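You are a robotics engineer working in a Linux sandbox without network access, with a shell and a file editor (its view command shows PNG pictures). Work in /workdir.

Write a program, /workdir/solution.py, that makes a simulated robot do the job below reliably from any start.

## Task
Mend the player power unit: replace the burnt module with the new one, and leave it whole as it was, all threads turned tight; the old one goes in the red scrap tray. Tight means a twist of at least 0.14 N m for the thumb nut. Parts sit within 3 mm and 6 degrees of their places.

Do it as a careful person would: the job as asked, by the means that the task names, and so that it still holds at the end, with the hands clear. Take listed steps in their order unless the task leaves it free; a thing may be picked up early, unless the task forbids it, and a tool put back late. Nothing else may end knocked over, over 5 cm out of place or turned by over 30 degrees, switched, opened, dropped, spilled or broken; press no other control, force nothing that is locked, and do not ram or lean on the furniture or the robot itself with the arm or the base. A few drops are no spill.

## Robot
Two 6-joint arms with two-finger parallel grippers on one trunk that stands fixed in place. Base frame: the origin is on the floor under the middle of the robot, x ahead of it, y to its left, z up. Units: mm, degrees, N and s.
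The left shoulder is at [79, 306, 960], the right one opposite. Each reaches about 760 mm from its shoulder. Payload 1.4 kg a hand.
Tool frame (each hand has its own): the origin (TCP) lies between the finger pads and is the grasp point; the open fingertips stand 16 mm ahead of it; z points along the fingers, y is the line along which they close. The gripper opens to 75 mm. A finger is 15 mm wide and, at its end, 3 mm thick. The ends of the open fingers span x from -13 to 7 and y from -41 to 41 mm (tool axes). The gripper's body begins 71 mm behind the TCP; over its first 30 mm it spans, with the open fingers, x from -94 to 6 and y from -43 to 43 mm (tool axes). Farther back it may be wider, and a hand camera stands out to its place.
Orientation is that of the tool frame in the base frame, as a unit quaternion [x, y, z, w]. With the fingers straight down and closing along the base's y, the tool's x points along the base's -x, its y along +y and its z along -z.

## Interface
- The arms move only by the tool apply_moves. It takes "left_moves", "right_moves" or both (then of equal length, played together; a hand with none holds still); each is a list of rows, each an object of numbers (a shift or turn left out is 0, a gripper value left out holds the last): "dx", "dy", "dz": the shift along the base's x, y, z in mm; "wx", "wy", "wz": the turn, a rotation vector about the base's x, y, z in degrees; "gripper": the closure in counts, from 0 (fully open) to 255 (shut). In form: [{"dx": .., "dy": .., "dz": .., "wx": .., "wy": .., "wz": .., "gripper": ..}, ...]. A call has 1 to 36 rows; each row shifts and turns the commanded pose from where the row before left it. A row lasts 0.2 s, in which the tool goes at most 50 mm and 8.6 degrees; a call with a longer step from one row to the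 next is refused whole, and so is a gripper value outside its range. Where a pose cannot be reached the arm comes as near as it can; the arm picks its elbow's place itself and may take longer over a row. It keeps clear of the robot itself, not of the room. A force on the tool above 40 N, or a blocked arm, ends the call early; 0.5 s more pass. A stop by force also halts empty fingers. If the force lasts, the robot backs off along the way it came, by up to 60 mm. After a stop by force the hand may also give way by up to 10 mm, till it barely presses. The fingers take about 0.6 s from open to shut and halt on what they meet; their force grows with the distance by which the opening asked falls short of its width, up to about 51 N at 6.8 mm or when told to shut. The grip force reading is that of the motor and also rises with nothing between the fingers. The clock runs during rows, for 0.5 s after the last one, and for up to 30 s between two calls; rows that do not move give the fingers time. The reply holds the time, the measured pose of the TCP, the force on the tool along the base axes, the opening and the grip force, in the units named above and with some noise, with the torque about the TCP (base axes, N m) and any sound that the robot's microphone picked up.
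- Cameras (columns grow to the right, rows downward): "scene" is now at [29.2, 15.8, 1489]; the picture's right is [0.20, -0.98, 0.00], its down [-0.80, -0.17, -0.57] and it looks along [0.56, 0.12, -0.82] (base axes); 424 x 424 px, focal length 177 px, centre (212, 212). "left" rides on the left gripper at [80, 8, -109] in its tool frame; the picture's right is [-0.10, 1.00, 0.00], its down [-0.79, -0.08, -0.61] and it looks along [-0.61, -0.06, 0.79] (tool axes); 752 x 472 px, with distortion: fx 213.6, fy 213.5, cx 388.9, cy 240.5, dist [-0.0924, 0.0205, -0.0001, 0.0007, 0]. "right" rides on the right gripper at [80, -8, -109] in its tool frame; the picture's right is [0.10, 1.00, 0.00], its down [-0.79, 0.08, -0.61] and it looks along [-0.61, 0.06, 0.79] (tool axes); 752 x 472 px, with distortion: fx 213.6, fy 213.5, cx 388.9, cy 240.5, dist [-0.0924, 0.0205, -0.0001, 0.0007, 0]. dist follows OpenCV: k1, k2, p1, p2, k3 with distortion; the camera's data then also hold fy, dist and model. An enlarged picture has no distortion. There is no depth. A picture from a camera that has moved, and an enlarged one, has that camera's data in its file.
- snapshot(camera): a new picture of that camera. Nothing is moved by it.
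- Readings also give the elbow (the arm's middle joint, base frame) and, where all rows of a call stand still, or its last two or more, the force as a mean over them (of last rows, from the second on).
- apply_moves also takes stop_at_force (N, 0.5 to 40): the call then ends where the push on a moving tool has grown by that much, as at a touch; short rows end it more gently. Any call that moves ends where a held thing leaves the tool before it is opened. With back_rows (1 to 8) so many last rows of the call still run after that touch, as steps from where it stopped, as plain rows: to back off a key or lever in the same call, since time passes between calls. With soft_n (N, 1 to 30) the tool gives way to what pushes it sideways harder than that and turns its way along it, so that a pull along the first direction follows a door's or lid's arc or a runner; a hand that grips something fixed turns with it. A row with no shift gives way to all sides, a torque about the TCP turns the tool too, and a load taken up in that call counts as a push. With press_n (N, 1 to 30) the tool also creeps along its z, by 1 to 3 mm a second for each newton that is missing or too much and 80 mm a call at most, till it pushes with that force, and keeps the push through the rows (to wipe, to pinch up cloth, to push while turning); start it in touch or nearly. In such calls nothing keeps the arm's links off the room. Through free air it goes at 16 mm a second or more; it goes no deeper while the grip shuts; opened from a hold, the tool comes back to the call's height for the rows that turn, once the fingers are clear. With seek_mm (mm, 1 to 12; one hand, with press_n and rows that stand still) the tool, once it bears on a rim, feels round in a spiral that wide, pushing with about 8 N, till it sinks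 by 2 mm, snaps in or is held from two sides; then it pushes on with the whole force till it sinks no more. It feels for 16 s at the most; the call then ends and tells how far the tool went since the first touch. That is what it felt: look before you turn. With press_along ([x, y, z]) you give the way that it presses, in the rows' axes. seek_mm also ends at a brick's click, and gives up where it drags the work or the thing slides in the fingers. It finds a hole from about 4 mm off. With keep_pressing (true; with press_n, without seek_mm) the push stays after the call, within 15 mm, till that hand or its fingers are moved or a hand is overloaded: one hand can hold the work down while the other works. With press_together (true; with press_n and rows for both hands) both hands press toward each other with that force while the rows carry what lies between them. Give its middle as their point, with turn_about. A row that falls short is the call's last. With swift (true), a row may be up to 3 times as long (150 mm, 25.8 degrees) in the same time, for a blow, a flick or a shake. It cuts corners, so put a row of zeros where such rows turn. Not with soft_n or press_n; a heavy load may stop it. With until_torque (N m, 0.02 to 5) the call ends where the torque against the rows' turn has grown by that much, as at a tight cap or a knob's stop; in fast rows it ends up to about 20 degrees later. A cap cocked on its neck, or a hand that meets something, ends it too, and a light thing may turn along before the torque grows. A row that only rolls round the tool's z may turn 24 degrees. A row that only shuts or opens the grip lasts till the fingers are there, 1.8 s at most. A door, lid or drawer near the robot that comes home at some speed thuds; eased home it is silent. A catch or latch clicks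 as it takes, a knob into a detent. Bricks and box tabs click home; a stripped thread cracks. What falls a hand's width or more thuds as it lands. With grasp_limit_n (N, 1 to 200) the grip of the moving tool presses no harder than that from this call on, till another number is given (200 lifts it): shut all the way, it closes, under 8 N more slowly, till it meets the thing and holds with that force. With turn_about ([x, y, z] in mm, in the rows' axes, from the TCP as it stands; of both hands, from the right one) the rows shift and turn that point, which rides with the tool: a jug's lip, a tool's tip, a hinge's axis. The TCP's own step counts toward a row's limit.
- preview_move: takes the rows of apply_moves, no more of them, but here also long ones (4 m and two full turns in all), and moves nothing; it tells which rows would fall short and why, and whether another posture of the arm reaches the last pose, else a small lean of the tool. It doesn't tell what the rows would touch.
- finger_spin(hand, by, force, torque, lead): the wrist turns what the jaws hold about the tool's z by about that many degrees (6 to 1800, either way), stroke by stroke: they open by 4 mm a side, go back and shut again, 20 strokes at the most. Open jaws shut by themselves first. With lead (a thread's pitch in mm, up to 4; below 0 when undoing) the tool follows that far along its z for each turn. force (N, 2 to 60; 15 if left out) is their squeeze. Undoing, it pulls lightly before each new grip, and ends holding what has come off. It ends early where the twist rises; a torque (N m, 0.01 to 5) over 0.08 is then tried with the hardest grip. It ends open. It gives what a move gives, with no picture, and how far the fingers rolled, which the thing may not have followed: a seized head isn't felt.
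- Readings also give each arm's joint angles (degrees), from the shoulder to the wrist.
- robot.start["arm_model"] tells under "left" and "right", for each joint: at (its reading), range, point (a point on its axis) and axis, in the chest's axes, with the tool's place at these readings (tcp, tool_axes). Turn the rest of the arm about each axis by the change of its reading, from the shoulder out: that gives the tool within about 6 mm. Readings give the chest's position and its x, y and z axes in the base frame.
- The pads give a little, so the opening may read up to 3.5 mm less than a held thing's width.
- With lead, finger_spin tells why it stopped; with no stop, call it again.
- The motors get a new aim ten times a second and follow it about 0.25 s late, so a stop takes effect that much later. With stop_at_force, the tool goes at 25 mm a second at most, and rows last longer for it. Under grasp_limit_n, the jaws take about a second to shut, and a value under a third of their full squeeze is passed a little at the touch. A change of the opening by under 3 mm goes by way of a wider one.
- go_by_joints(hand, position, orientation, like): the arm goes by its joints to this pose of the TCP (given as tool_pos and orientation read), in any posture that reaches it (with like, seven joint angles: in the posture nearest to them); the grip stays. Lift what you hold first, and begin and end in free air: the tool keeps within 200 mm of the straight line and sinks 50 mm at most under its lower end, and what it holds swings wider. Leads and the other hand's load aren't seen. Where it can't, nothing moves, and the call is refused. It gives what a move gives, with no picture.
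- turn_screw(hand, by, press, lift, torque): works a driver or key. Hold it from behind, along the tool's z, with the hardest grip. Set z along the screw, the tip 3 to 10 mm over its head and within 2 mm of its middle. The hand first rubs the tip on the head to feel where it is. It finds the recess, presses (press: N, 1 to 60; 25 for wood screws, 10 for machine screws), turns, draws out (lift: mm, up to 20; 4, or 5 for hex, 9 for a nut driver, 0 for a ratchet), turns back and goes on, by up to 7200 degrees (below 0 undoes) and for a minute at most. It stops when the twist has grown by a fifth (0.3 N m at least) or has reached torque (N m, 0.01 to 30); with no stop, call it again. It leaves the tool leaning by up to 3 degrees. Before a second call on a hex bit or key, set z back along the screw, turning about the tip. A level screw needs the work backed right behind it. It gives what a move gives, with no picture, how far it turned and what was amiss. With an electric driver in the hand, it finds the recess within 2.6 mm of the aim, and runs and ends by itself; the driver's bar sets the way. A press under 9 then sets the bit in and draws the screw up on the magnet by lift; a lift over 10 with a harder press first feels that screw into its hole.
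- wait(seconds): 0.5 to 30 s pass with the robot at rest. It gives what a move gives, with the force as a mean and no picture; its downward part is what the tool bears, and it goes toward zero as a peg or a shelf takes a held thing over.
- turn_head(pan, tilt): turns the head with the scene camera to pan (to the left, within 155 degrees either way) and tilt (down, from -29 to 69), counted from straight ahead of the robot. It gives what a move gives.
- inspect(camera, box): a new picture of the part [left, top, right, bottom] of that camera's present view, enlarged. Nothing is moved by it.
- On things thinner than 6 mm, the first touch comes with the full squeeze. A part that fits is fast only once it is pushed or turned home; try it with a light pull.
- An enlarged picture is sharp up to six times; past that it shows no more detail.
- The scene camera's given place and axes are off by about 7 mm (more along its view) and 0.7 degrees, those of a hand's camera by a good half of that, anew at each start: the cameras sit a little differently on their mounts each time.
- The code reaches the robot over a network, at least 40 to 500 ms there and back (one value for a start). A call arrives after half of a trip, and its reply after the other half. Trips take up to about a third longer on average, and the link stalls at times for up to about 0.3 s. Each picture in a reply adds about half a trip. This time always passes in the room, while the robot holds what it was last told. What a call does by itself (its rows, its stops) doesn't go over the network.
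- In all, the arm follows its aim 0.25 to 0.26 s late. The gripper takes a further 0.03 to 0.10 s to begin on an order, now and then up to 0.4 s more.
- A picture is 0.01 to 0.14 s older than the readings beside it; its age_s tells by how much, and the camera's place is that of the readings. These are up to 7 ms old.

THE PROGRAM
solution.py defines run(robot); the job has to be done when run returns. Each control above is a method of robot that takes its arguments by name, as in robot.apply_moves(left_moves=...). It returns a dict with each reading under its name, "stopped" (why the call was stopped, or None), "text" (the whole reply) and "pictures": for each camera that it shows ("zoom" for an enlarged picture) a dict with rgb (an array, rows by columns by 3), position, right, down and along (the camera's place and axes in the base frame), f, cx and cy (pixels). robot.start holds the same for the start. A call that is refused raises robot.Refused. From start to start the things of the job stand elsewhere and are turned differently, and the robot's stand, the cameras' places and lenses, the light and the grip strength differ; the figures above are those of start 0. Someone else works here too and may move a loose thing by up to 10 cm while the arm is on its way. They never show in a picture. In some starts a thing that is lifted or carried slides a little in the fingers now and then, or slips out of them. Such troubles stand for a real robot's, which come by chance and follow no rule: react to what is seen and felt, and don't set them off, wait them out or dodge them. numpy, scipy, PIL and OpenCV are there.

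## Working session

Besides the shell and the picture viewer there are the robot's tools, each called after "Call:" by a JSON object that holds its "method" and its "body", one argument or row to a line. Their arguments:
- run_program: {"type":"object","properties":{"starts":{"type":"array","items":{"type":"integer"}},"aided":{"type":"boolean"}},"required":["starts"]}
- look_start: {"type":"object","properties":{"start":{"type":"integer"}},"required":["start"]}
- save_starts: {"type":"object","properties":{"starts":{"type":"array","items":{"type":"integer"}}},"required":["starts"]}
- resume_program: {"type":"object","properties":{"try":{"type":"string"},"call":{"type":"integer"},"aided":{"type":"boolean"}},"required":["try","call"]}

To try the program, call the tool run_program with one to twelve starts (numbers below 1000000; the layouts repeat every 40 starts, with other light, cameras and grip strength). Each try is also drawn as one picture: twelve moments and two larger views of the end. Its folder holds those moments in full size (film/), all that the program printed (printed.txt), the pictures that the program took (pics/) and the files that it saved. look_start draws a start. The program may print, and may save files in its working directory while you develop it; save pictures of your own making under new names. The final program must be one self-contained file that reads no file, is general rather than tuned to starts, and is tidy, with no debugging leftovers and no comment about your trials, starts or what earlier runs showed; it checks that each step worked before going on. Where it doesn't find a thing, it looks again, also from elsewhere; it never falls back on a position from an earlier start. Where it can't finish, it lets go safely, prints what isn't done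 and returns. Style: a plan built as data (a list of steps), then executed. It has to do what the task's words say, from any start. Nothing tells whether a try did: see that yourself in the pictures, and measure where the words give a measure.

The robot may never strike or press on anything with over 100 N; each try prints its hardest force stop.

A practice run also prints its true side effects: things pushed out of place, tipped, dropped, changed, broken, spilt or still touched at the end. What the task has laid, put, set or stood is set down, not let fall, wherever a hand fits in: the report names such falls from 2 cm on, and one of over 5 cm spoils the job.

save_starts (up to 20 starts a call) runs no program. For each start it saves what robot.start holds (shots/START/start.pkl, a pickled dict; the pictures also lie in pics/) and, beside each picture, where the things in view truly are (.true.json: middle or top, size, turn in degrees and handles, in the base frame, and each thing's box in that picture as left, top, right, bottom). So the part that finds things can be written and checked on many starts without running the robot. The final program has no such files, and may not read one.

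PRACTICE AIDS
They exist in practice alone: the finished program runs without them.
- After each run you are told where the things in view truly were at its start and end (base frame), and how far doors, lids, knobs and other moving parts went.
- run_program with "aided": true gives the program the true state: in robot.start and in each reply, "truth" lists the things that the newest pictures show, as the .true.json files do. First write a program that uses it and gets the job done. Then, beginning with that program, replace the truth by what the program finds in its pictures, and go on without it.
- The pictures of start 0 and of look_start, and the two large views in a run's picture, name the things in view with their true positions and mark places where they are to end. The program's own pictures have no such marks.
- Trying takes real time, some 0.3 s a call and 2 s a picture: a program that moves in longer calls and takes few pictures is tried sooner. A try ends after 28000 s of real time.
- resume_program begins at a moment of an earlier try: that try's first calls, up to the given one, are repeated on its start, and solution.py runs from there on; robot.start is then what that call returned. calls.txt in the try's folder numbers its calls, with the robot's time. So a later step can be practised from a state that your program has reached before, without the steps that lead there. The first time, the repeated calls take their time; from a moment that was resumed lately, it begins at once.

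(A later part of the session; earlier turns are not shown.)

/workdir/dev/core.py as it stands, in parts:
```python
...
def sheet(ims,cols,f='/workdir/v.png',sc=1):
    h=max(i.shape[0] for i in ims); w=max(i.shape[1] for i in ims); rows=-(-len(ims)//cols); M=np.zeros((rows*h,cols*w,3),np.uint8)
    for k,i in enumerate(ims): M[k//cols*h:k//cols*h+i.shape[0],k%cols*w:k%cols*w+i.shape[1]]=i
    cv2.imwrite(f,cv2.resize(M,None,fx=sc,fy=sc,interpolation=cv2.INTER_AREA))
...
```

```bash
cd /workdir; sed -n '/===== 8/,/===== 12/p' runs/032_start3/log.txt | grep -v " settle<\| sc " | cut -c1-190
```

```text
===== 8 ('fit', 'new module') 525.4 #265
537.8 #266 l travel<look_from_above U [156.  154.8 100.3] F [0.0, 0.7, -0.5] op 49.8   
537.8 #267 v085_find_newmodule l (array([579.,  35., 756.]), 'yaw -104 tilt 0') 1.0s
537.8 #268 v086_find_newmodule l (array([579.,  35., 756.]), 'yaw -104 tilt 0') 1.0s
      off new module on_seat [180.7  148.7  -13.54] tilt 0.8 [([158.0, 149.0, 7.0], 0)]
546.6 #270 l travel<stand_back U [-198.3 -232.1  226.1] F [0.2, -0.2, 0.5] op 49.8   
551.9 #271 l travel<close_in U [161.1 141.1  44.9] F [-3.5, 1.2, 0.5] op 45.8   
559.8 #278 l grip<shut_on U [163.2 142.4  10.1] F [-2.4, 1.9, 0.3] op 31.0   
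561.0 #279 l shift<pick U [161.1 139.4  19.3] F [-2.6, 0.6, 0.1] op 30.8   
567.9 #282 l travel<set_down U [-212.8   16.5   32.5] F [-0.5, -0.1, 0.4] op 30.8   
569.8 #284 l set_down<lay_down U [-214.4   17.    15.3] F [0.4, -0.4, -0.6] op 30.8   
571.0 #285 l sink<set_down U [-214.8   17.2    9.7] F [-0.3, -0.2, 1.7] op 30.8   
572.4 #286 l sink<set_down U [-214.6   17.3    9.2] F [-0.6, -0.7, 3.9] op 30.8   
573.7 #287 l push<set_down U [-214.6   17.4    9.8] F [-0.3, 0.1, 0.3] op 30.8 lead -1.6  
574.9 #288 l grip<let_go U [-214.8   17.3    9.8] F [0.0, -0.1, 0.3] op 46.0 lead -2.2  
576.5 #289 l shift<let_go U [-215.    17.8   43.6] F [0.9, 0.1, -2.1] op 46.0   
581.7 #291 l travel<close_in U [-214.6   17.7   44.8] F [1.6, 0.2, -0.1] op 33.9   
587.9 #296 l grip<shut_on U [-214.4   17.    11.1] F [-0.1, -1.3, 0.9] op 19.1   
589.0 #297 l shift<pick U [-212.8   14.7   23.1] F [-0.5, 0.8, -0.8] op 19.1   
594.9 #300 l travel<offer U [-21.9  -6.7  68.9] F [0.6, -0.4, -0.2] op 19.1   
603.5 #308 l sink<mate U [-20.6  -5.6  29. ] F [0.2, 0.2, 1.2] op 19.1   
604.7 #309 l sink<mate U [-20.1  -6.4  25.6] F [-1.2, 1.3, 1.9] op 19.1   ['heard: snap']
605.8 #310 l sink<mate U [-21.5  -6.4  25.4] F [0.2, 0.8, 5.6] op 19.1   
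      off new module mate [-1.84  0.17 -0.01] tilt 0.2 [([-20.0, -6.0, 21.0], 1)]
      off new module mate [-1.84  0.17 -0.01] tilt 0.2 [([-20.0, -6.0, 21.0], 1)]
607.2 #311 l push<press_home U [-21.   -6.8  25.5] F [0.6, -0.1, 3.6] op 19.1 lead -7.0  
608.6 #312 l push<press_home U [-20.9  -6.3  26.4] F [1.9, -0.1, -1.7] op 19.1 lead 4.8  
      off new module press_home [-1.22  0.36  0.98] tilt 0.2 [([-20.0, -6.0, 21.0], 1)]
609.9 #313 l push<fit U [-20.9  -6.6  25.7] F [-0.2, -0.1, 0.6] op 19.1 lead -1.2  
611.2 #314 l grip<let_go U [-21.3  -6.5  25.8] F [0.3, 0.4, 0.6] op 33.9 lead -0.5  
612.8 #315 l shift<let_go U [-21.9  -6.3  60. ] F [0.0, 0.3, -0.9] op 33.9   
      off new module on_seat [-1.28 -0.03  0.35] tilt 0.4 [([-20.0, -6.0, 21.0], 0)]
===== 9 ('fit', 'heat sink') 612.8 #318
621.1 #319 l travel<close_in U [-135.2  115.2   46.7] F [-1.4, -0.1, -0.1] op 39.0   
633.3 #327 l grip<shut_on U [-134.2  114.3   10.9] F [-0.8, 0.5, -0.4] op 23.9   
634.4 #328 l shift<pick U [-134.   111.    22.1] F [0.2, -0.2, -0.2] op 23.9   
642.0 #331 l travel<offer U [-18.1  -4.1  71.8] F [-1.2, -0.1, 0.0] op 23.9   
651.4 #338 l sink<mate U [-18.9  -6.3  35.6] F [0.8, -0.3, 0.4] op 23.9   
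652.5 #339 l sink<mate U [-18.5  -6.7  33.8] F [-1.7, -0.1, 2.7] op 23.9   
      off heat sink mate [-0.22 -0.43 -0.41] tilt 0.5 [([-21.0, -6.0, 31.0], 0)]
      off heat sink mate [-0.22 -0.43 -0.41] tilt 0.5 [([-21.0, -6.0, 31.0], 0)]
653.9 #340 l push<fit U [-18.4  -6.7  34.2] F [0.0, 1.1, 1.0] op 23.9 lead -1.2  
655.1 #341 l grip<let_go U [-18.5  -6.8  34.1] F [-0.3, 0.9, -0.2] op 38.9 lead -1.6  
656.7 #342 l shift<let_go U [-19.1  -6.7  68.9] F [-0.2, 1.4, 0.4] op 38.9   
      off heat sink on_seat [-0.26 -0.07 -0.24] tilt 0.3 [([-21.0, -6.0, 31.0], 0)]
===== 10 ('fit', 'clamp') 656.7 #345
664.4 #346 l travel<close_in U [-167.1   79.7   52.2] F [2.0, 0.1, -0.2] op 24.7   
671.6 #351 l grip<shut_on U [-165.3   77.1   17.4] F [-2.0, -0.5, -0.1] op 10.5   
672.7 #352 l shift<pick U [-164.9   75.7   29.8] F [1.9, 1.0, 0.1] op 10.5   
679.7 #355 l travel<offer U [-21.3  -4.1  80.3] F [-0.6, -0.4, -0.3] op 10.5   
688.0 #362 l sink<mate U [-19.5  -6.2  51.8] F [0.6, 0.8, -0.2] op 10.5   
688.9 #363 l sink<mate U [-20.2  -6.3  48.9] F [0.4, 0.6, -0.2] op 10.5   
690.1 #364 l sink<mate U [-20.4  -6.6  46.7] F [0.7, 0.4, -1.1] op 10.5   ['heard: snap']
691.3 #365 l sink<mate U [-20.3  -6.5  46.3] F [-0.4, 0.0, 5.0] op 10.5   
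      off clamp mate [-0.3   0.1  -0.14] tilt 0.3 [([-20.0, -6.0, 39.0], 1)]
      off clamp mate [-0.3   0.1  -0.14] tilt 0.3 [([-20.0, -6.0, 39.0], 1)]
692.7 #366 l push<press_home U [-19.5  -6.6  46.3] F [1.9, 0.3, 5.5] op 10.5 lead -7.1  
694.0 #367 l push<press_home U [-19.8  -6.5  46.7] F [-1.3, -0.4, -2.0] op 10.5 lead 4.8  
      off clamp press_home [0.19 0.14 0.26] tilt 0.3 [([-20.0, -6.0, 39.0], 1)]
695.4 #368 l push<fit U [-19.7  -6.2  46.6] F [0.1, -0.1, 1.1] op 10.5 lead -1.2  
696.6 #369 l grip<let_go U [-19.9  -6.4  46.6] F [0.5, 0.2, 1.1] op 25.0 lead -1.1  
698.5 #370 l shift<let_go U [-20.5  -4.6  83.1] F [1.9, 0.7, 0.1] op 25.0   
      off clamp on_seat [-0.64  0.07  0.46] tilt 0.6 [([-20.0, -6.0, 39.0], 0)]
===== 11 ('fit', 'cover') 698.5 #373
705.0 #374 l travel<close_in U [-335.   -15.9   80.3] F [-1.4, -0.2, 0.5] op 58.4   
712.9 #379 l grip<shut_on U [-334.9  -13.7   47.7] F [0.7, 0.4, 0.5] op 43.7   
714.1 #380 l shift<pick U [-332.1  -17.2   59.2] F [0.0, -0.6, -1.2] op 43.7   
721.4 #383 l travel<offer U [ -3.4   1.3 130.1] F [1.3, -0.7, -1.0] op 43.7   
729.7 #389 l sink<mate U [-0.2  0.4 69.6] F [0.9, -0.3, -1.4] op 43.7   
730.8 #390 l sink<mate U [ 0.8  0.  65.7] F [1.7, -0.2, -2.1] op 43.7   
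732.0 #391 l sink<mate U [-0.5 -0.3 61.4] F [-0.1, -0.8, -1.2] op 43.7   
733.1 #392 l sink<mate U [-0.4  0.  61.2] F [-0.6, -0.4, 2.3] op 43.7   
734.6 #393 l sink<mate U [-0.5  0.1 61. ] F [-0.2, 0.5, 5.4] op 43.7   
736.0 #394 l sink<mate U [-0.8  0.3 61. ] F [0.3, -1.5, 7.1] op 43.7   
      off cover mate [-0.66 -0.19 -0.23] tilt 0.2 [([1.0, 1.0, 43.0], 0), ([154.0, 397.0, 15.0], 0)]
      off cover mate [-0.66 -0.19 -0.23] tilt 0.2 [([1.0, 1.0, 43.0], 0), ([154.0, 397.0, 15.0], 0)]
737.5 #395 l push<fit U [-0.7 -0.  61.4] F [0.3, -0.4, 1.6] op 43.7 lead -6.9  
738.6 #396 l grip<let_go U [-0.4 -2.  59.7] F [0.8, -0.4, 1.3] op 57.8 lead -7.3  
740.2 #397 l shift<let_go U [ 1.7  1.3 99.9] F [0.0, -0.9, -0.8] op 57.8   
      off cover on_seat [-0.53 -0.26  0.85] tilt 0.1 [([1.0, 1.0, 43.0], 0), ([154.0, 397.0, 15.0], 0)]
===== 12 ('screw_on', 'right nut') 740.2 #399
```

```bash
cd /workdir; sed -n '/===== 12/,$p' runs/032_start3/log.txt | grep -v " settle<\|_cover l" | cut -c1-420
```

```text
===== 12 ('screw_on', 'right nut') 740.2 #399
745.9 #400 l travel<close_in U [-160.    21.5   43.2] F [-1.7, 0.6, -0.1] op 35.6   
745.9 #401 v136_rightnut l sc 0.98 n 66 d [-0.5 -4.   1.7] [ 0.1 -0.3 -0.8] 0.7s
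748.3 #403 v137_rightnut l sc 0.98 n 66 d [ 0.2 -0.1  0.2] [ 0.4 -0.   0.4] 0.5s
751.8 #405 l grip<shut_on U [-156.3   21.8    8.8] F [1.0, 0.1, 0.2] op 20.6   
753.0 #406 l shift<pick U [-155.8   20.4   22. ] F [0.3, 0.7, -0.1] op 20.6   
753.0 #407 v138_rightnut l sc 0.97 n 40 d [ 1.2 -0.  -0. ] [-0.2 -0.1 -0.1] 0.1s
753.0 #408 v139_rightnut l sc 0.97 n 40 d [ 0.3 -0.1 -0.3] [ 0.5 -0.3 -0.2] 0.1s
758.5 #409 l travel<offer U [80.8  0.  91.7] F [-0.7, -0.4, 1.5] op 20.6   
758.5 #411 v141_rightnut l sc 0.95 n 40 d [ 1.  -0.2 -0.6] [-0.1 -0.7 -0.1] 0.1s
762.4 #415 v143_rightnut l sc 0.98 n 41 d [-0.4 -0.1 -0.4] [ 0.8 -1.2 -0.2] 0.1s
769.1 #420 l sink<mate U [80.4 -0.5 70.2] F [1.0, 0.0, -0.1] op 20.6   
770.3 #421 l sink<mate U [79.  -0.5 68.6] F [-0.6, 1.4, 0.6] op 20.6   
      off right nut mate [-0.62  0.13  6.19] tilt 0.4 [([79.0, -0.0, 67.0], 3)]
      off right nut rub_in [-0.62  0.13  6.19] tilt 0.4 [([79.0, -0.0, 67.0], 3)]
771.7 #422 l push<rub_in U [77.9 -1.2 66.5] F [1.0, -0.6, -0.5] op 20.6 lead -5.9  
777.5 #423 l rub_in<mate U [78.4 -0.8 66.6] F [1.2, -1.2, 1.1] op 20.6 lead -5.9  
      off right nut mate [-1.33 -0.26  4.2 ] tilt 0.1 [([78.0, -0.0, 64.0], 1)]
778.9 #424 l push<screw_on U [78.3 -0.8 66.7] F [1.3, -0.6, -0.2] op 20.6 lead -1.5  
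780.0 #425 l grip<screw_on U [78.3 -1.  66.6] F [0.3, -0.4, -1.2] op 31.4 lead -1.6  
780.0 #427 v145_rightnut l sc 0.94 n 66 d [-0.1 -0.3  0. ] [ 0.1 -0.  -0.1] 0.2s
      off right nut see_nut [-0.04 -0.09  5.07] tilt 0.1 [([78.0, -0.0, 64.0], 0)]
788.7 #429 l turn_nut<screw_on U [78.4 -0.  65.4] F [2.3, -0.2, -0.5] op 31.4   
795.1 #431 l turn_nut<screw_on U [77.1  1.  64.6] F [1.1, -0.3, -0.2] op 31.4   
801.7 #433 l turn_nut<screw_on U [78.8  0.4 64.9] F [1.3, -0.2, -0.2] op 31.8   
801.7 #435 v147_rightnut l sc 0.95 n 66 d [-0.1 -0.  -0.2] [ 0.2 -0.  -0. ] 0.1s
      off right nut see_nut [-0.03  0.01  3.58] tilt 0.2 [([77.0, -0.0, 62.0], 0)]
810.0 #437 l turn_nut<screw_on U [76.2  0.7 65. ] F [1.6, 0.1, -0.6] op 31.2   
816.4 #439 l turn_nut<screw_on U [78.   0.8 63.8] F [1.4, -0.7, -0.6] op 31.6   
822.8 #441 l turn_nut<screw_on U [77.7 -0.3 62.6] F [1.2, -0.9, 0.5] op 31.2   
822.8 #443 v149_rightnut l sc 0.97 n 66 d [-0.1  0.1  0.2] [-0.1 -0.1  0. ] 0.1s
      off right nut see_nut [-0.03  0.02  2.38] tilt 0.1 [([77.0, -0.0, 61.0], 0)]
831.1 #445 l turn_nut<screw_on U [79.3 -0.5 64.1] F [2.2, 0.0, 0.5] op 32.1   
837.6 #447 l turn_nut<screw_on U [78.6  1.2 64. ] F [2.0, -0.3, -0.6] op 31.1   
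837.6 #449 v151_rightnut l sc 0.94 n 66 d [-0.1  0.2 -0.3] [-0.  -0.1  0. ] 0.2s
      off right nut see_nut [-0.09  0.07  1.24] tilt 0.1 [([77.0, -0.0, 60.0], 0)]
928.4 #455 l tighten<screw_on U [76.9 -2.3 58.6] F [1.4, -0.4, -1.1] op 75.3  the twist at the wrist rose to the torque asked for ['fingers rolled: 645.0', 'strokes: 7', 'stopped: the twist at the wrist rose to the torque asked for']
928.4 #457 v153_rightnut l sc 1.00 n 66 d [-0.2  0.1 -0.5] [-0.1 -0.1  0. ] 0.1s
      off right nut see_nut [-0.08  0.06  0.78] tilt 0.1 [([77.0, 0.0, 59.0], 0)]
931.2 #458 l shift<tighten U [75.3  1.4 88.6] F [0.9, 0.6, -0.9] op 75.3   
===== 13 ('screw_on', 'left nut') 931.2 #458
935.1 #459 l travel<close_in U [-152.9  -32.4   45. ] F [0.4, -0.2, 0.0] op 36.1   
935.1 #460 v154_leftnut l sc 1.00 n 66 d [0.9 2.4 0.3] [-0.1 -0.3  0.2] 0.9s
937.7 #462 v155_leftnut l sc 1.00 n 66 d [-0.1  0.2 -0.4] [ 0.6  0.3 -0. ] 0.6s
941.2 #464 l grip<shut_on U [-155.6  -33.4    8.3] F [-0.6, 1.1, 2.3] op 20.3   
942.4 #465 l shift<pick U [-155.1  -34.8   20.9] F [-2.5, 0.3, -1.1] op 20.3   
942.4 #466 v156_leftnut l sc 1.00 n 39 d [1.1 0.4 0.3] [-0.7  0.  -0.1] 0.1s
942.4 #467 v157_leftnut l sc 1.00 n 39 d [0.  0.1 0.1] [ 0.4 -0.2 -0. ] 0.1s
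947.4 #468 l travel<offer U [-77.5   0.8  91.1] F [0.6, 0.6, 0.4] op 20.3   
947.4 #470 v159_leftnut l sc 0.97 n 40 d [-0.3 -0.5 -1. ] [ 0.8 -1.   0.1] 0.1s
951.1 #473 v161_leftnut l sc 1.00 n 40 d [ 0.5  0.1 -0.4] [-0.1 -2.1 -0.1] 0.1s
956.1 #476 l sink<mate U [-77.1   0.5  69.4] F [0.9, 0.9, 0.2] op 20.3   
957.2 #477 l sink<mate U [-77.    0.5  69.1] F [0.0, 0.3, 2.4] op 20.3   
      off left nut mate [0.44 0.09 7.15] tilt 0.1 [([77.0, 0.0, 59.0], 0)]
      off left nut rub_in [0.44 0.09 7.15] tilt 0.1 [([77.0, 0.0, 59.0], 0)]
958.6 #478 l push<rub_in U [-76.3   0.3  69. ] F [0.5, 0.1, 2.6] op 20.3 lead -5.6  
964.4 #479 l rub_in<mate U [-78.3  -1.   68.9] F [0.2, -0.9, 0.6] op 20.3 lead -5.6  
      off left nut mate [-0.86 -1.47  6.95] tilt 0.3 [([77.0, 0.0, 59.0], 0)]
965.8 #480 l push<screw_on U [-78.2  -1.   69. ] F [-1.5, -0.1, 1.0] op 20.3 lead -1.4  
966.9 #481 l grip<screw_on U [-78.1  -1.3  68.9] F [0.0, 0.6, -0.2] op 31.2 lead -1.5  
966.9 #483 v163_leftnut l sc 0.05 n 66 d [ 0.2  0.3 -1. ] [-0.1  0.1 -0.1] 0.2s
966.9 #484 v164_leftnut l sc 0.09 n 66 d [ 0.5  0.2 -4.5] [-0.   0.9 -0. ] 0.9s
!!!!! screw_on left nut: the left nut does not show on its stud
971.0 #485 l push<withdraw U [-76.   -1.2  69.1] F [-0.5, 0.3, -0.7] op 31.2   
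972.4 #486 l withdraw<recover U [-75.6  -0.8 104. ] F [-0.1, 0.3, -0.1] op 31.2   
975.5 #487 l travel<look_from_above U [-78.   -0.2 100.4] F [-0.2, 1.0, 0.0] op 50.0   
975.5 #488 v165_find_leftnut l None 2.6s
982.2 #489 l travel<stand_back U [-193.9 -232.8  224.9] F [0.5, -0.5, -0.5] op 50.0   
982.2 #493 v166_find_leftnut s (array([432., 131., 823.]), 'yaw 19 tilt 0') 1.3s
989.0 #494 l travel<look_from_above U [ 84.4  -9.9 141.4] F [0.3, 0.5, 0.4] op 50.0   
989.0 #495 v167_find_leftnut l (array([457., 272., 812.]), 'yaw 143 tilt 90') 3.2s
995.3 #496 l travel<look_from_above U [-55.8  -4.2 157.9] F [0.7, 0.4, -0.7] op 50.0   
995.3 #498 v168_find_leftnut l (array([458., 276., 812.]), 'yaw 144 tilt 90') 2.1s
995.3 #499 v169_leftnut l sc 0.95 n 66 d [ 0.3 -0.8  0.2] [-0.1 -0.1  0. ] 1.3s
      off left nut on_seat [ 7.78  2.84 10.99] tilt 90.0 [([77.0, 0.0, 59.0], 0)]
1003.3 #500 l travel<stand_back U [-192.  -233.   226.4] F [0.7, 0.7, 0.6] op 50.0   
1007.6 #501 l travel<close_in U [-63.5  -0.5 102.7] F [0.0, -0.5, -0.3] op 35.4   
1007.6 #502 v170_leftnut l sc 0.97 n 58 d [-2.9  2.2  0.5] [ 0.5  0.4 -0.2] 0.9s
1012.7 #506 v171_leftnut l sc 0.97 n 62 d [ 0.5 -0.3 -1.2] [-0.4 -0.3  0. ] 0.4s
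1016.0 #508 l grip<shut_on U [-64.7   1.6  68.6] F [0.6, -0.6, 1.5] op 20.8   
1017.1 #509 l shift<pick U [-64.3   0.3  82.3] F [0.2, 0.7, -0.8] op 20.8   
1017.1 #510 v172_leftnut l sc 0.96 n 56 d [0.1 0.7 0. ] [-0.7  0.   0.2] 0.1s
1017.1 #511 v173_leftnut l sc 0.95 n 56 d [-0.  -0.  -0.1] [ 0.  -0.3  0.2] 0.2s
1023.9 #512 l travel<set_down U [-160.9  -26.1   33.6] F [-2.2, -0.4, 0.4] op 20.8   
1023.9 #513 v174_leftnut l sc 0.96 n 57 d [-0.1 -0.7  1.9] [ 2.4  0.3 -0.1] 0.1s
1025.7 #514 l set_down<lay_down U [-157.5  -30.6   13.1] F [-0.6, 0.5, 1.1] op 20.8   
1026.9 #515 l sink<set_down U [-157.1  -30.7   12.9] F [1.0, 1.3, 3.7] op 20.8   
1028.3 #516 l push<set_down U [-156.9  -30.7   13.3] F [1.2, 0.3, -0.9] op 20.8 lead -1.8  
1029.5 #517 l grip<let_go U [-156.9  -30.9   13. ] F [-0.5, -0.6, -0.4] op 35.7 lead -2.2  
1031.0 #518 l shift<let_go U [-158.1  -28.6   51.1] F [3.4, 1.6, 0.6] op 35.7   
1031.0 #519 v175_leftnut l sc 0.76 n 66 d [ 0.5 -4.2 -2.2] [ 0.3 -0.1  1.5] 1.5s
1036.4 #520 l travel<stand_back U [-192.6 -232.7  224.6] F [-1.1, -0.4, -1.8] op 35.7   
1040.5 #521 l travel<close_in U [-153.1  -33.3   48.7] F [0.3, 0.1, 0.2] op 35.7   
1040.5 #522 v176_leftnut l sc 0.61 n 66 d [ 3.7 -0.8 -3.7] [ 1.  -0.1 -0. ] 1.8s
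!!!!! screw_on left nut: the left nut does not show where it lay
1044.1 #523 l withdraw<recover U [-153.   -33.7   81.6] F [-0.8, -0.1, -0.4] op 35.7   
1046.8 #524 l travel<look_from_above U [-154.2  -32.4   99.8] F [-1.6, 0.0, -0.5] op 49.7   
1046.8 #525 v177_find_leftnut l (array([430., 370., 770.]), 'yaw 97 tilt 14') 1.2s
1046.8 #526 v178_find_leftnut l (array([434., 370., 756.]), 'yaw 58 tilt 0') 0.6s
1046.8 #527 v179_leftnut l sc 0.97 n 66 d [-0.7  0.9  3.2] [-0.3  0.1  0.5] 1.5s
      off left nut on_seat [-77.06 -35.49 -51.56] tilt 0.3 [([77.0, 0.0, 59.0], 0)]
1054.0 #528 l travel<close_in U [-155.3  -34.1   42. ] F [0.3, 0.7, 0.4] op 36.0   
1054.0 #529 v180_leftnut l sc 0.95 n 66 d [-1.4 -2.2 -1.1] [ 0.3  0.  -2.2] 0.8s
1056.5 #531 v181_leftnut l sc 1.00 n 66 d [-0.9 -1.2 -0.3] [-0.1  0.4 -0.8] 0.5s
1059.9 #533 l grip<shut_on U [-152.8  -32.8    8.6] F [-0.1, 0.4, 0.5] op 20.9   
1061.1 #534 l shift<pick U [-153.   -33.5   20.9] F [-0.3, 0.0, -0.5] op 20.9   
1061.1 #535 v182_leftnut l sc 0.98 n 43 d [ 0.7 -0.7  1.1] [ 1.6 -0.1  0.1] 0.1s
1061.1 #536 v183_leftnut l sc 1.00 n 43 d [ 0.1 -0.  -0.1] [ 0.2 -0.1  0.1] 0.1s
1066.2 #537 l travel<offer U [-78.7   0.1  92.1] F [-0.4, -0.5, -0.5] op 20.9   
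1066.2 #539 v185_leftnut l sc 0.97 n 40 d [-0.5  0.5 -1.5] [-0.9 -1.3  0.1] 0.1s
1069.1 #542 v187_leftnut l sc 0.95 n 41 d [-0.1 -0.2 -0.2] [0.7 0.7 0. ] 0.1s
1077.5 #549 l sink<mate U [-78.3   0.9  70.6] F [1.0, -0.8, 0.3] op 20.9   
1078.7 #550 l sink<mate U [-79.   -0.5  65.9] F [0.7, -0.4, 3.5] op 20.9   
1079.9 #551 l sink<mate U [-77.8  -0.3  65.7] F [1.7, 0.8, 3.1] op 20.9   
      off left nut mate [-0.14  0.23  4.07] tilt 0.3 [([78.0, -2.0, 60.0], 1)]
      off left nut mate [-0.14  0.23  4.07] tilt 0.3 [([78.0, -2.0, 60.0], 1)]
1081.2 #552 l push<screw_on U [-77.8  -0.3  66.1] F [0.7, -1.1, 1.0] op 20.9 lead -1.4  
1082.4 #553 l grip<screw_on U [-77.7  -0.4  65.4] F [1.4, -0.4, -0.8] op 32.2 lead -1.8  
1082.4 #555 v189_leftnut l sc 0.97 n 66 d [-0.2  1.1 -0.3] [-0.   0.  -0.2] 0.1s
      off left nut see_nut [-0.07  0.32  4.63] tilt 0.0 [([79.0, -1.0, 59.0], 0)]
1090.8 #557 l turn_nut<screw_on U [-77.8   0.6  64.3] F [0.0, -0.1, 0.3] op 31.7   
1097.4 #559 l turn_nut<screw_on U [-79.2   0.7  65. ] F [1.0, -0.3, 0.8] op 31.5   
1104.0 #561 l turn_nut<screw_on U [-78.8   0.6  64. ] F [1.1, 0.9, 0.0] op 31.8   
1104.0 #563 v191_leftnut l sc 0.95 n 66 d [-0.3  1.   0.1] [-0.2 -0.  -0.2] 0.1s
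      off left nut see_nut [-0.16  0.25  3.32] tilt 0.2 [([78.0, 0.0, 59.0], 0)]
1112.0 #565 l turn_nut<screw_on U [-79.    0.4  63.8] F [2.4, 0.0, -1.2] op 31.2   
1118.7 #567 l turn_nut<screw_on U [-77.7   0.4  63.6] F [1.0, 0.9, -0.7] op 31.9   
1125.2 #569 l turn_nut<screw_on U [-78.3   0.2  63.9] F [2.2, 0.1, -0.6] op 31.2   
1125.2 #571 v193_leftnut l sc 1.00 n 66 d [-0.1  1.   0.1] [-0.1  0.1 -0.2] 0.1s
      off left nut see_nut [-0.03  0.29  1.94] tilt 0.1 [([77.0, 0.0, 59.0], 0)]
1133.1 #573 l turn_nut<screw_on U [-78.1   0.   62.6] F [1.4, -0.2, -0.3] op 31.7   
1133.1 #575 v195_leftnut l sc 0.98 n 66 d [-0.2  1.   0.2] [-0.1  0.  -0.2] 0.1s
      off left nut see_nut [-0.09  0.26  1.61] tilt 0.1 [([77.0, 0.0, 59.0], 0)]
1141.0 #577 l turn_nut<screw_on U [-78.4   0.5  62.7] F [0.3, -1.2, -0.1] op 31.2   
1141.0 #579 v197_leftnut l sc 0.95 n 66 d [-0.6  1.   0.1] [-0.1 -0.1 -0.2] 0.1s
      off left nut see_nut [-0.3   0.25  1.11] tilt 0.2 [([77.0, 0.0, 59.0], 0)]
1198.8 #582 l tighten<screw_on U [-79.1   0.6  57.3] F [0.2, -0.9, -0.9] op 33.5  the twist at the wrist rose to the torque asked for ['fingers rolled: 610.0', 'strokes: 6', 'stopped: the twist at the wrist rose to the torque asked for']
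1198.8 #584 v199_leftnut l sc 0.95 n 66 d [-0.7  0.8 -1.2] [-0.1 -0.1 -0.2] 0.1s
      off left nut see_nut [-0.24  0.26 -0.1 ] tilt 0.1 [([79.0, -1.0, 59.0], 0)]
1201.9 #585 l shift<tighten U [-75.6   1.2  88.6] F [0.3, -0.3, -0.3] op 33.5   
===== 14 ('put_back',) 1201.9 #585
1205.7 #586 l travel<stand_back U [-193.7 -231.6  227.3] F [1.7, 0.0, 0.5] op 33.5   
1205.7 #590 v200_find_tray s (array([ 492., -129.,  759.]), 'yaw 90 tilt 0') 0.7s
1205.7 #590 v201_find_pad s (array([ 611., -110.,  753.]), 'yaw 90 tilt 0') 0.8s
1212.6 #591 l travel<close_in U [ 1.3  0.6 96. ] F [0.4, -0.7, 0.9] op 58.3   
1218.0 #596 l grip<shut_on U [ 0.3  0.1 60.4] F [-1.5, 0.7, 0.4] op 43.4   
1219.4 #597 l push<slide_unit U [ 0.1  0.5 60.9] F [-0.5, 0.3, -1.1] op 43.4 lead 6.5  
1221.8 #598 l slide_unit<put_back U [65.9 15.4 63.6] F [-2.0, 3.7, -1.1] op 43.4 lead 7.3  
1224.4 #599 l slide_unit<put_back U [140.8  33.   65.3] F [0.0, 3.0, -3.2] op 43.4 lead 8.5  
1225.8 #600 l push<slide_unit U [139.9  33.3  65.6] F [1.0, 1.0, 1.5] op 43.4   
1227.0 #601 l grip<slide_unit U [ 1.7 -0.7 64.4] F [0.3, 0.2, 0.1] op 58.5 lead -0.3  
1228.3 #602 l shift<slide_unit U [ 0.6 -1.1 94.4] F [0.2, 0.0, -0.5] op 58.5   
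!!!!! put_back: the power unit has not come along
1234.9 #604 l travel<stand_back U [-386.2 -165.1  228. ] F [0.0, 0.3, 0.3] op 58.5   
1234.9 #608 v205_find_tray s (array([ 492., -129.,  759.]), 'yaw 90 tilt 0') 0.6s
1234.9 #608 v206_find_pad s (array([ 611., -110.,  753.]), 'yaw 90 tilt 0') 0.8s
1242.6 #609 l travel<close_in U [ 0.9 -1.  95.9] F [0.3, 0.1, 0.8] op 58.5   
1247.4 #614 l grip<shut_on U [-0.1  1.2 61.6] F [2.0, -1.4, 1.3] op 43.9   
1248.8 #615 l push<slide_unit U [-0.   1.3 61.8] F [0.5, -0.8, -1.4] op 43.9 lead 8.4  
1249.7 #616 l slide_unit<put_back U [ 2.8 -0.4 62.4] F [-2.5, 2.1, -2.7] op 43.9 lead 8.4  
1250.9 #617 l slide_unit<put_back U [ 4.8 -0.5 64.4] F [-1.4, 2.2, -3.9] op 43.9 lead 8.5  
1252.3 #618 l push<slide_unit U [ 4.1 -0.6 64. ] F [0.3, 1.0, 1.8] op 43.4   
1253.6 #619 l grip<slide_unit U [ 1.4  1.8 63.6] F [0.4, 0.0, 0.4] op 57.5 lead 0.4  
1255.1 #620 l shift<slide_unit U [-0.1  0.8 93.3] F [2.5, -0.1, -0.2] op 57.5   
===== 15 ('stand_clear',) 1255.1 #621
1260.7 #622 l travel<stand_back U [-388.2 -163.6  226. ] F [1.2, -0.5, 1.0] op 57.5   
===== end 16 1260.7 #622
```

```bash
cd /workdir; sed -n '/===== 12/,$p' runs/032_start0/log.txt | grep -v " settle<\|_cover l" | cut -c1-300 | head -120
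```

```text
===== 12 ('screw_on', 'right nut') 679.8 #370
684.8 #371 l travel<close_in U [-129.2   23.8   42.8] F [-0.8, 0.5, 0.6] op 35.4   
684.8 #372 v119_rightnut l sc 1.00 n 66 d [-0.4  0.6  1.1] [ 0.2 -0.1  0.2] 0.8s
687.3 #374 v120_rightnut l sc 1.00 n 66 d [-0.  -0.9 -0.2] [ 0.2  0.  -0.2] 0.8s
690.9 #376 l grip<shut_on U [-128.2   19.8    9.5] F [-3.4, -0.9, 0.2] op 20.3   
692.1 #377 l shift<pick U [-127.2   17.4   21. ] F [0.0, 0.0, -0.5] op 20.3   
692.1 #378 v121_rightnut l sc 1.00 n 38 d [ 1.5  0.4 -0.2] [-0.5  1.2 -0.2] 0.1s
692.1 #379 v122_rightnut l sc 1.00 n 39 d [ 0.5 -0.1 -0.2] [ 0.8 -1.1 -0.3] 0.2s
698.3 #380 l travel<offer U [79.8  0.9 94.3] F [-0.1, -0.6, -0.3] op 20.3   
698.3 #382 v124_rightnut l sc 1.00 n 40 d [ 0.5  0.4 -1.3] [-0.6 -1.1  0.1] 0.1s
701.4 #385 v126_rightnut l sc 0.97 n 40 d [0.1 0.  0.3] [-0.2  0.4 -0.2] 0.1s
705.2 #387 l sink<mate U [80.7  0.9 67. ] F [-0.3, -1.8, -1.2] op 20.2   
706.2 #388 l sink<mate U [81.2  0.9 66.6] F [-1.7, 0.2, 1.5] op 20.2   
707.5 #389 l sink<mate U [81.1  1.1 66.6] F [-2.3, 1.1, 2.3] op 20.2   
      off right nut mate [0.67 0.28 4.09] tilt 0.2 [([78.0, 0.0, 64.0], 0)]
      off right nut mate [0.67 0.28 4.09] tilt 0.2 [([78.0, 0.0, 64.0], 0)]
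708.9 #390 l push<screw_on U [80.7  1.1 66.8] F [-1.7, -0.7, 0.5] op 20.2 lead -1.5  
710.1 #391 l grip<screw_on U [81.5  1.9 66.9] F [-0.7, 0.0, -0.3] op 31.2 lead -1.7  
710.1 #393 v128_rightnut l sc 0.98 n 66 d [ 0.3 -0.1 -1.2] [-0.   0.2 -0. ] 0.1s
      off right nut see_nut [ 0.12 -0.02  3.9 ] tilt 0.1 [([78.0, 0.0, 64.0], 0)]
718.6 #395 l turn_nut<screw_on U [76.3 -0.4 62.7] F [2.2, -0.4, -1.3] op 31.6   
725.5 #397 l turn_nut<screw_on U [77.4 -0.9 63.6] F [2.3, 0.4, 0.2] op 31.1   
733.2 #400 l turn_nut<screw_on U [78.3  0.8 63.6] F [2.4, 0.1, -0.1] op 31.7   
733.2 #402 v130_rightnut l sc 0.97 n 66 d [0.4 0.1 0.2] [0.1 0.1 0. ] 0.1s
      off right nut see_nut [0.19 0.02 2.7 ] tilt 0.1 [([78.0, 1.0, 62.0], 0)]
741.5 #404 l turn_nut<screw_on U [78.9 -0.  63.8] F [0.5, -0.5, -0.3] op 31.1   
748.3 #406 l turn_nut<screw_on U [77.8  0.2 62.8] F [2.1, 0.0, -0.8] op 31.6   
755.0 #408 l turn_nut<screw_on U [77.9 -0.3 63.3] F [0.8, -0.4, -0.9] op 31.4   
755.0 #410 v132_rightnut l sc 0.95 n 66 d [ 0.4 -0.1  0. ] [ 0.   0.2 -0. ] 0.1s
      off right nut see_nut [ 0.18 -0.04  1.41] tilt 0.2 [([78.0, -1.0, 61.0], 0)]
832.2 #412 l tighten<screw_on U [78.7 -2.3 58.7] F [-0.5, -0.2, 0.6] op 53.5   ['fingers rolled: 900.0', 'strokes: 7']
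832.2 #414 v134_rightnut l sc 0.98 n 66 d [ 0.7 -1.3 -1.3] [ 0.2  0.2 -0.3] 0.1s
      off right nut see_nut [ 0.25 -0.39  0.29] tilt 0.3 [([78.0, 0.0, 59.0], 0)]
867.6 #420 l tighten<screw_on U [77.6 -6.1 58.3] F [0.0, 0.2, 0.3] op 33.0  the twist at the wrist rose to the torque asked for ['fingers rolled: 150.0', 'strokes: 4', 'stopped: the twist at the wrist rose to the torque asked for']
867.6 #422 v136_rightnut l sc 0.98 n 66 d [ 0.5 -1.3 -0.9] [ 0.2  0.2 -0.3] 0.1s
      off right nut see_nut [ 0.23 -0.47 -0.51] tilt 0.3 [([78.0, 0.0, 59.0], 0)]
870.6 #423 l shift<tighten U [77.5  3.2 90.2] F [-0.6, 1.1, -1.3] op 33.0   
===== 13 ('screw_on', 'left nut') 870.6 #423
874.8 #424 l travel<close_in U [-164.1  -19.3   42.9] F [-0.1, -1.1, -0.2] op 35.8   
874.8 #425 v137_leftnut l sc 1.00 n 66 d [3.8 0.8 0.1] [ 0.2 -0.   0.9] 0.9s
877.5 #427 v138_leftnut l sc 1.00 n 66 d [-0.  -1.   0.3] [0.6 0.  0. ] 0.6s
881.1 #429 l grip<shut_on U [-164.   -17.     9.9] F [-1.5, -0.4, -0.1] op 20.5   
882.4 #430 l shift<pick U [-163.4  -16.6   23.4] F [-2.2, -1.8, 0.2] op 20.5   
882.4 #431 v139_leftnut l sc 1.00 n 45 d [ 0.2  0.6 -1.4] [-1.7 -0.3 -0.4] 0.1s
882.4 #432 v140_leftnut l sc 0.96 n 49 d [ 0.2  0.  -0. ] [-0.4 -0.  -0.2] 0.1s
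886.5 #433 l travel<offer U [-152.7  -14.1  115.1] F [-1.3, 0.0, 0.3] op 14.7  stopped in row 7 (left hand): the held thing left the tool; the commanded pose is now the measured one 
!!!!! screw_on left nut: the left arm stopped in row 7 (left hand): the held thing left the tool; the commanded pose is now the measured one
888.5 #434 l travel<look_from_above U [-154.1  -13.9   98.4] F [0.4, -1.7, 0.6] op 50.4   
888.5 #435 v141_find_leftnut l (array([459., 354., 754.]), 'yaw 156 tilt 0') 1.1s
888.5 #436 v142_find_leftnut l (array([459., 354., 754.]), 'yaw 86 tilt 0') 1.3s
888.5 #437 v143_leftnut l sc 0.95 n 66 d [-0.2 -0.7 -1.7] [0.2 0.1 1.5] 0.7s
      off left nut on_seat [-41.28 -15.36 -53.02] tilt 0.2 [([78.0, 0.0, 59.0], 0)]
896.3 #438 l travel<close_in U [-120.5  -15.3   40.5] F [-0.1, 0.0, 0.7] op 35.4   
896.3 #439 v144_leftnut l sc 0.82 n 55 d [-1.2 -0.6 -1.6] [-0.2 -0.3  0.6] 1.0s
899.0 #441 v145_leftnut l sc 0.83 n 42 d [-0.7 -0.3  0.3] [-0.4 -1.  -1.8] 0.8s
904.4 #444 l grip<shut_on U [-117.7  -16.4    6.6] F [-0.7, 1.5, 1.2] op 20.5   
905.6 #445 l shift<pick U [-116.7  -18.2   21.1] F [-0.3, 0.2, -0.3] op 20.5   
905.6 #446 v146_leftnut l sc 0.86 n 36 d [ 0.9  0.6 -0.1] [-1.9  2.7 -0.1] 0.3s
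905.6 #447 v147_leftnut l sc 0.86 n 29 d [-0.4 -0.1  0.5] [-0.7 -2.5 -0.2] 0.2s
911.1 #448 l travel<offer U [-78.5   2.4  90.2] F [-0.6, 0.3, 1.1] op 20.5   
911.1 #450 v149_leftnut l sc 0.93 n 41 d [ 0.2 -0.  -1.5] [0.2 1.8 0. ] 0.2s
914.1 #453 v151_leftnut l sc 0.93 n 40 d [ 0.9 -0.   0.3] [ 0.3  0.1 -0.2] 0.2s
920.2 #457 l sink<mate U [-77.8   2.3  70.3] F [-0.8, -0.4, 0.4] op 20.5   
921.4 #458 l sink<mate U [-76.3   1.5  65.9] F [-0.5, 0.1, 1.2] op 20.5   
922.6 #459 l sink<mate U [-77.3   1.9  62.2] F [-0.2, 0.3, 0.3] op 20.5   
923.8 #460 l sink<mate U [-76.3   1.6  58.1] F [-0.4, 0.6, 2.2] op 20.5   
925.0 #461 l sink<mate U [-76.3   1.7  57.9] F [0.2, -0.2, 3.7] op 20.5   
      off left nut mate [ 0.33 -0.02 -3.72] tilt 0.2 [([78.0, 0.0, 59.0], 0)]
      off left nut mate [ 0.33 -0.02 -3.72] tilt 0.2 [([78.0, 0.0, 59.0], 0)]
926.5 #462 l push<screw_on U [-76.3   1.5  58.3] F [0.3, -0.1, 1.1] op 20.5 lead -1.3  
927.6 #463 l grip<screw_on U [-75.9   1.2  58.4] F [0.1, 0.4, 0.0] op 31.8 lead -1.7  
927.6 #465 v153_leftnut l sc 0.94 n 66 d [ 1.2  0.6 -7.9] [-0.1  0.1 -0.2] 0.2s
      off left nut see_nut [ 0.4   0.21 -2.46] tilt 0.1 [([78.0, 0.0, 59.0], 0)]
998.7 #470 l tighten<screw_on U [-80.7   2.1  58.4] F [-0.1, -0.1, -0.5] op 33.0   ['fingers rolled: 900.0', 'strokes: 7']
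998.7 #472 v155_leftnut l sc 0.95 n 66 d [ 0.5 -0.  -1. ] [-0.1 -0.1 -0. ] 0.1s
      off left nut see_nut [ 0.19  0.02 -3.36] tilt 0.1 [([78.0, 0.0, 59.0], 0)]
1062.8 #474 l tighten<screw_on U [-79.5   4.7  58.4] F [0.7, -1.1, -0.3] op 33.4   ['fingers rolled: 900.0', 'strokes: 7']
1062.8 #476 v157_leftnut l sc 0.88 n 48 d [ 0.4 -0.4 -0. ] [0.1 0.1 0.1] 0.1s
      off left nut see_nut [ 0.19 -0.22 -3.35] tilt 0.1 [([77.0, 0.0, 59.0], 0)]
1132.4 #484 l tighten<screw_on U [-79.5   5.5  58.1] F [-0.1, 0.2, 0.3] op 33.4   ['fingers rolled: 900.0', 'strokes: 7']
1132.4 #486 v159_leftnut l sc 0.92 n 66 d [ 0.3 -0.2 -0.2] [ 0.1 -0.   0. ] 0.1s
      off left nut see_nut [ 0.14 -0.07 -3.5 ] tilt 0.1 [([77.0, 0.0, 59.0], 0)]
!!!!! screw_on left nut: the left nut does not turn tight
1135.4 #487 l withdraw<recover U [-80.2   3.2  90.6] F [-1.2, 0.7, 0.1] op 33.4   
1138.4 #488 l travel<close_in U [-79.9   1.2  90.8] F [0.2, 0.3, -0.2] op 35.8   
1142.4 #494 v163_leftnut l sc 0.94 n 48 d [ 0.4  0.1 -0.7] [-0.1  0.1 -0. ] 0.1s
      off left nut see_nut [ 0.24  0.07 -4.12] tilt 0.1 [([77.0, 0.0, 59.0], 0)]
1215.6 #497 l tighten<screw_on U [-71.6   0.9  58.3] F [0.3, -0.7, 1.1] op 53.3   ['fingers rolled: 820.0', 'strokes: 6']
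1215.6 #499 v165_leftnut l sc 0.95 n 66 d [0.2 0.3 0.2] [ 0.  -0.1 -0.1] 0.0s
      off left nut see_nut [ 0.1   0.09 -3.99] tilt 0.1 [([78.0, -1.0, 59.0], 0)]
1286.9 #503 l tighten<screw_on U [-78.7   2.4  58.2] F [-0.1, -0.1, -0.6] op 32.9   ['fingers rolled: 900.0', 'strokes: 7']
1286.9 #505 v167_leftnut l sc 0.94 n 66 d [ 0.4 -0.1  0.2] [-0.  -0.1  0. ] 0.2s
      off left nut see_nut [ 0.16 -0.08 -3.81] tilt 0.1 [([78.0, -1.0, 59.0], 0)]
1361.9 #509 l tighten<screw_on U [-77.8   6.9  58.6] F [-1.9, -0.8, -0.5] op 53.7   ['fingers rolled: 900.0', 'strokes: 7']
1361.9 #511 v169_leftnut l sc 0.94 n 66 d [ 0.3 -0.3 -0.2] [0.2 0.1 0.1] 0.2s
      off left nut see_nut [ 0.11 -0.11 -3.94] tilt 0.3 [([78.0, 0.0, 59.0], 0)]
!!!!! screw_on left nut: the left nut does not turn tight
1365.0 #512 l withdraw<recover U [-79.2   7.1  91.3] F [-0.5, 1.0, 0.1] op 53.7   
1368.1 #513 l travel<close_in U [-78.5  -0.4  89.3] F [-0.1, 0.1, -0.1] op 35.6   
1372.4 #519 v173_leftnut l sc 0.95 n 41 d [ 0.4 -0.1 -0.4] [-0.   0.2  0. ] 0.1s
      off left nut see_nut [ 0.22 -0.01 -4.26] tilt 0.2 [([78.0, 0.0, 59.0], 0)]
1451.3 #524 l tighten<screw_on U [-70.7  -0.6  59.9] F [-0.3, 0.6, -0.1] op 74.8   ['fingers rolled: 820.0', 'strokes: 6']
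1451.3 #526 v175_leftnut l sc 0.95 n 66 d [0.2 0.1 0.4] [-0.  0. -0.] 0.1s
      off left nut see_nut [ 0.1   0.   -3.93] tilt 0.0 [([78.0, 0.0, 59.0], 0)]
1535.6 #530 l tighten<screw_on U [-75.4   1.8  61.3] F [0.6, 0.0, 0.4] op 74.7   ['fingers rolled: 640.0', 'strokes: 5']
1535.6 #532 v177_leftnut l sc 0.95 n 66 d [0.8 0.  0.6] [ 0.   0.2 -0. ] 0.1s
      off left nut see_nut [ 0.37 -0.02 -3.4 ] tilt 0.2 [([78.0, 0.0, 59.0], 0)]
1606.1 #534 l tighten<screw_on U [-78.7  -0.3  58.7] F [-1.1, 0.1, 0.1] op 33.1   ['fingers rolled: 900.0', 'strokes: 7']
1606.1 #536 v179_leftnut l sc 0.94 n 48 d [ 0.4 -0.6 -0.7] [0.  0.  0.1] 0.2s
      off left nut see_nut [ 0.18 -0.26 -4.03] tilt 0.1 [([78.0, 0.0, 59.0], 0)]
!!!!! screw_on left nut: the left nut does not turn tight
1610.0 #537 l withdraw<recover U [-78.4  -1.1  92.2] F [-0.3, -0.4, -0.4] op 33.1   
1613.0 #538 l travel<close_in U [-79.5  -1.2  87.7] F [1.8, 0.0, 0.6] op 36.1   
1620.2 #547 v183_leftnut l sc 0.95 n 39 d [ 0.5 -0.1 -0.7] [-0.1  0.2  0. ] 0.5s
      off left nut see_nut [ 0.23 -0.01 -4.64] tilt 0.3 [([78.0, 0.0, 59.0], 0)]
1706.2 #552 l tighten<screw_on U [-75.9   0.6  62. ] F [0.4, 0.6, 0.3] op 75.1   ['fingers rolled: 820.0', 'strokes: 6']
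1706.2 #554 v185_leftnut l sc 0.97 n 66 d [ 0.2 -0.5  1.2] [0.1 0.1 0.1] 0.1s
      off left nut see_nut [ 0.06 -0.14 -3.51] tilt 0.1 [([78.0, 0.0, 59.0], 0)]
1782.5 #557 l tighten<screw_on U [-73.3   4.   58.6] F [0.6, 0.0, 0.8] op 53.1   ['fingers rolled: 820.0', 'strokes: 6']
1782.5 #559 v187_leftnut l sc 0.92 n 66 d [0.4 0.1 0.3] [ 0.1 -0.  -0. ] 0.2s
```

```bash
cd /workdir; python3 - <<'E'
import sys; sys.path.insert(0,'dev')
from core import *
fs=['runs/032_start0/v143_leftnut','runs/032_start0/v144_leftnut','runs/032_start0/v146_leftnut','runs/032_start0/v153_leftnut','runs/032_start3/v169_leftnut','runs/032_start3/v171_leftnut','runs/032_start3/v161_leftnut','runs/032_start3/v163_leftnut','runs/032_start3/v175_leftnut','runs/032_start3/v145_rightnut','runs/032_start3/v153_rightnut','runs/032_start3/v176_leftnut']
ims=[]
for f in fs:
    im=cv2.imread(f+'.jpg'); cv2.putText(im,f[9:],(5,20),0,.7,(0,255,255),2); ims.append(im)
sheet(ims,3,sc=0.75)
E
```

```text
(no output)
```

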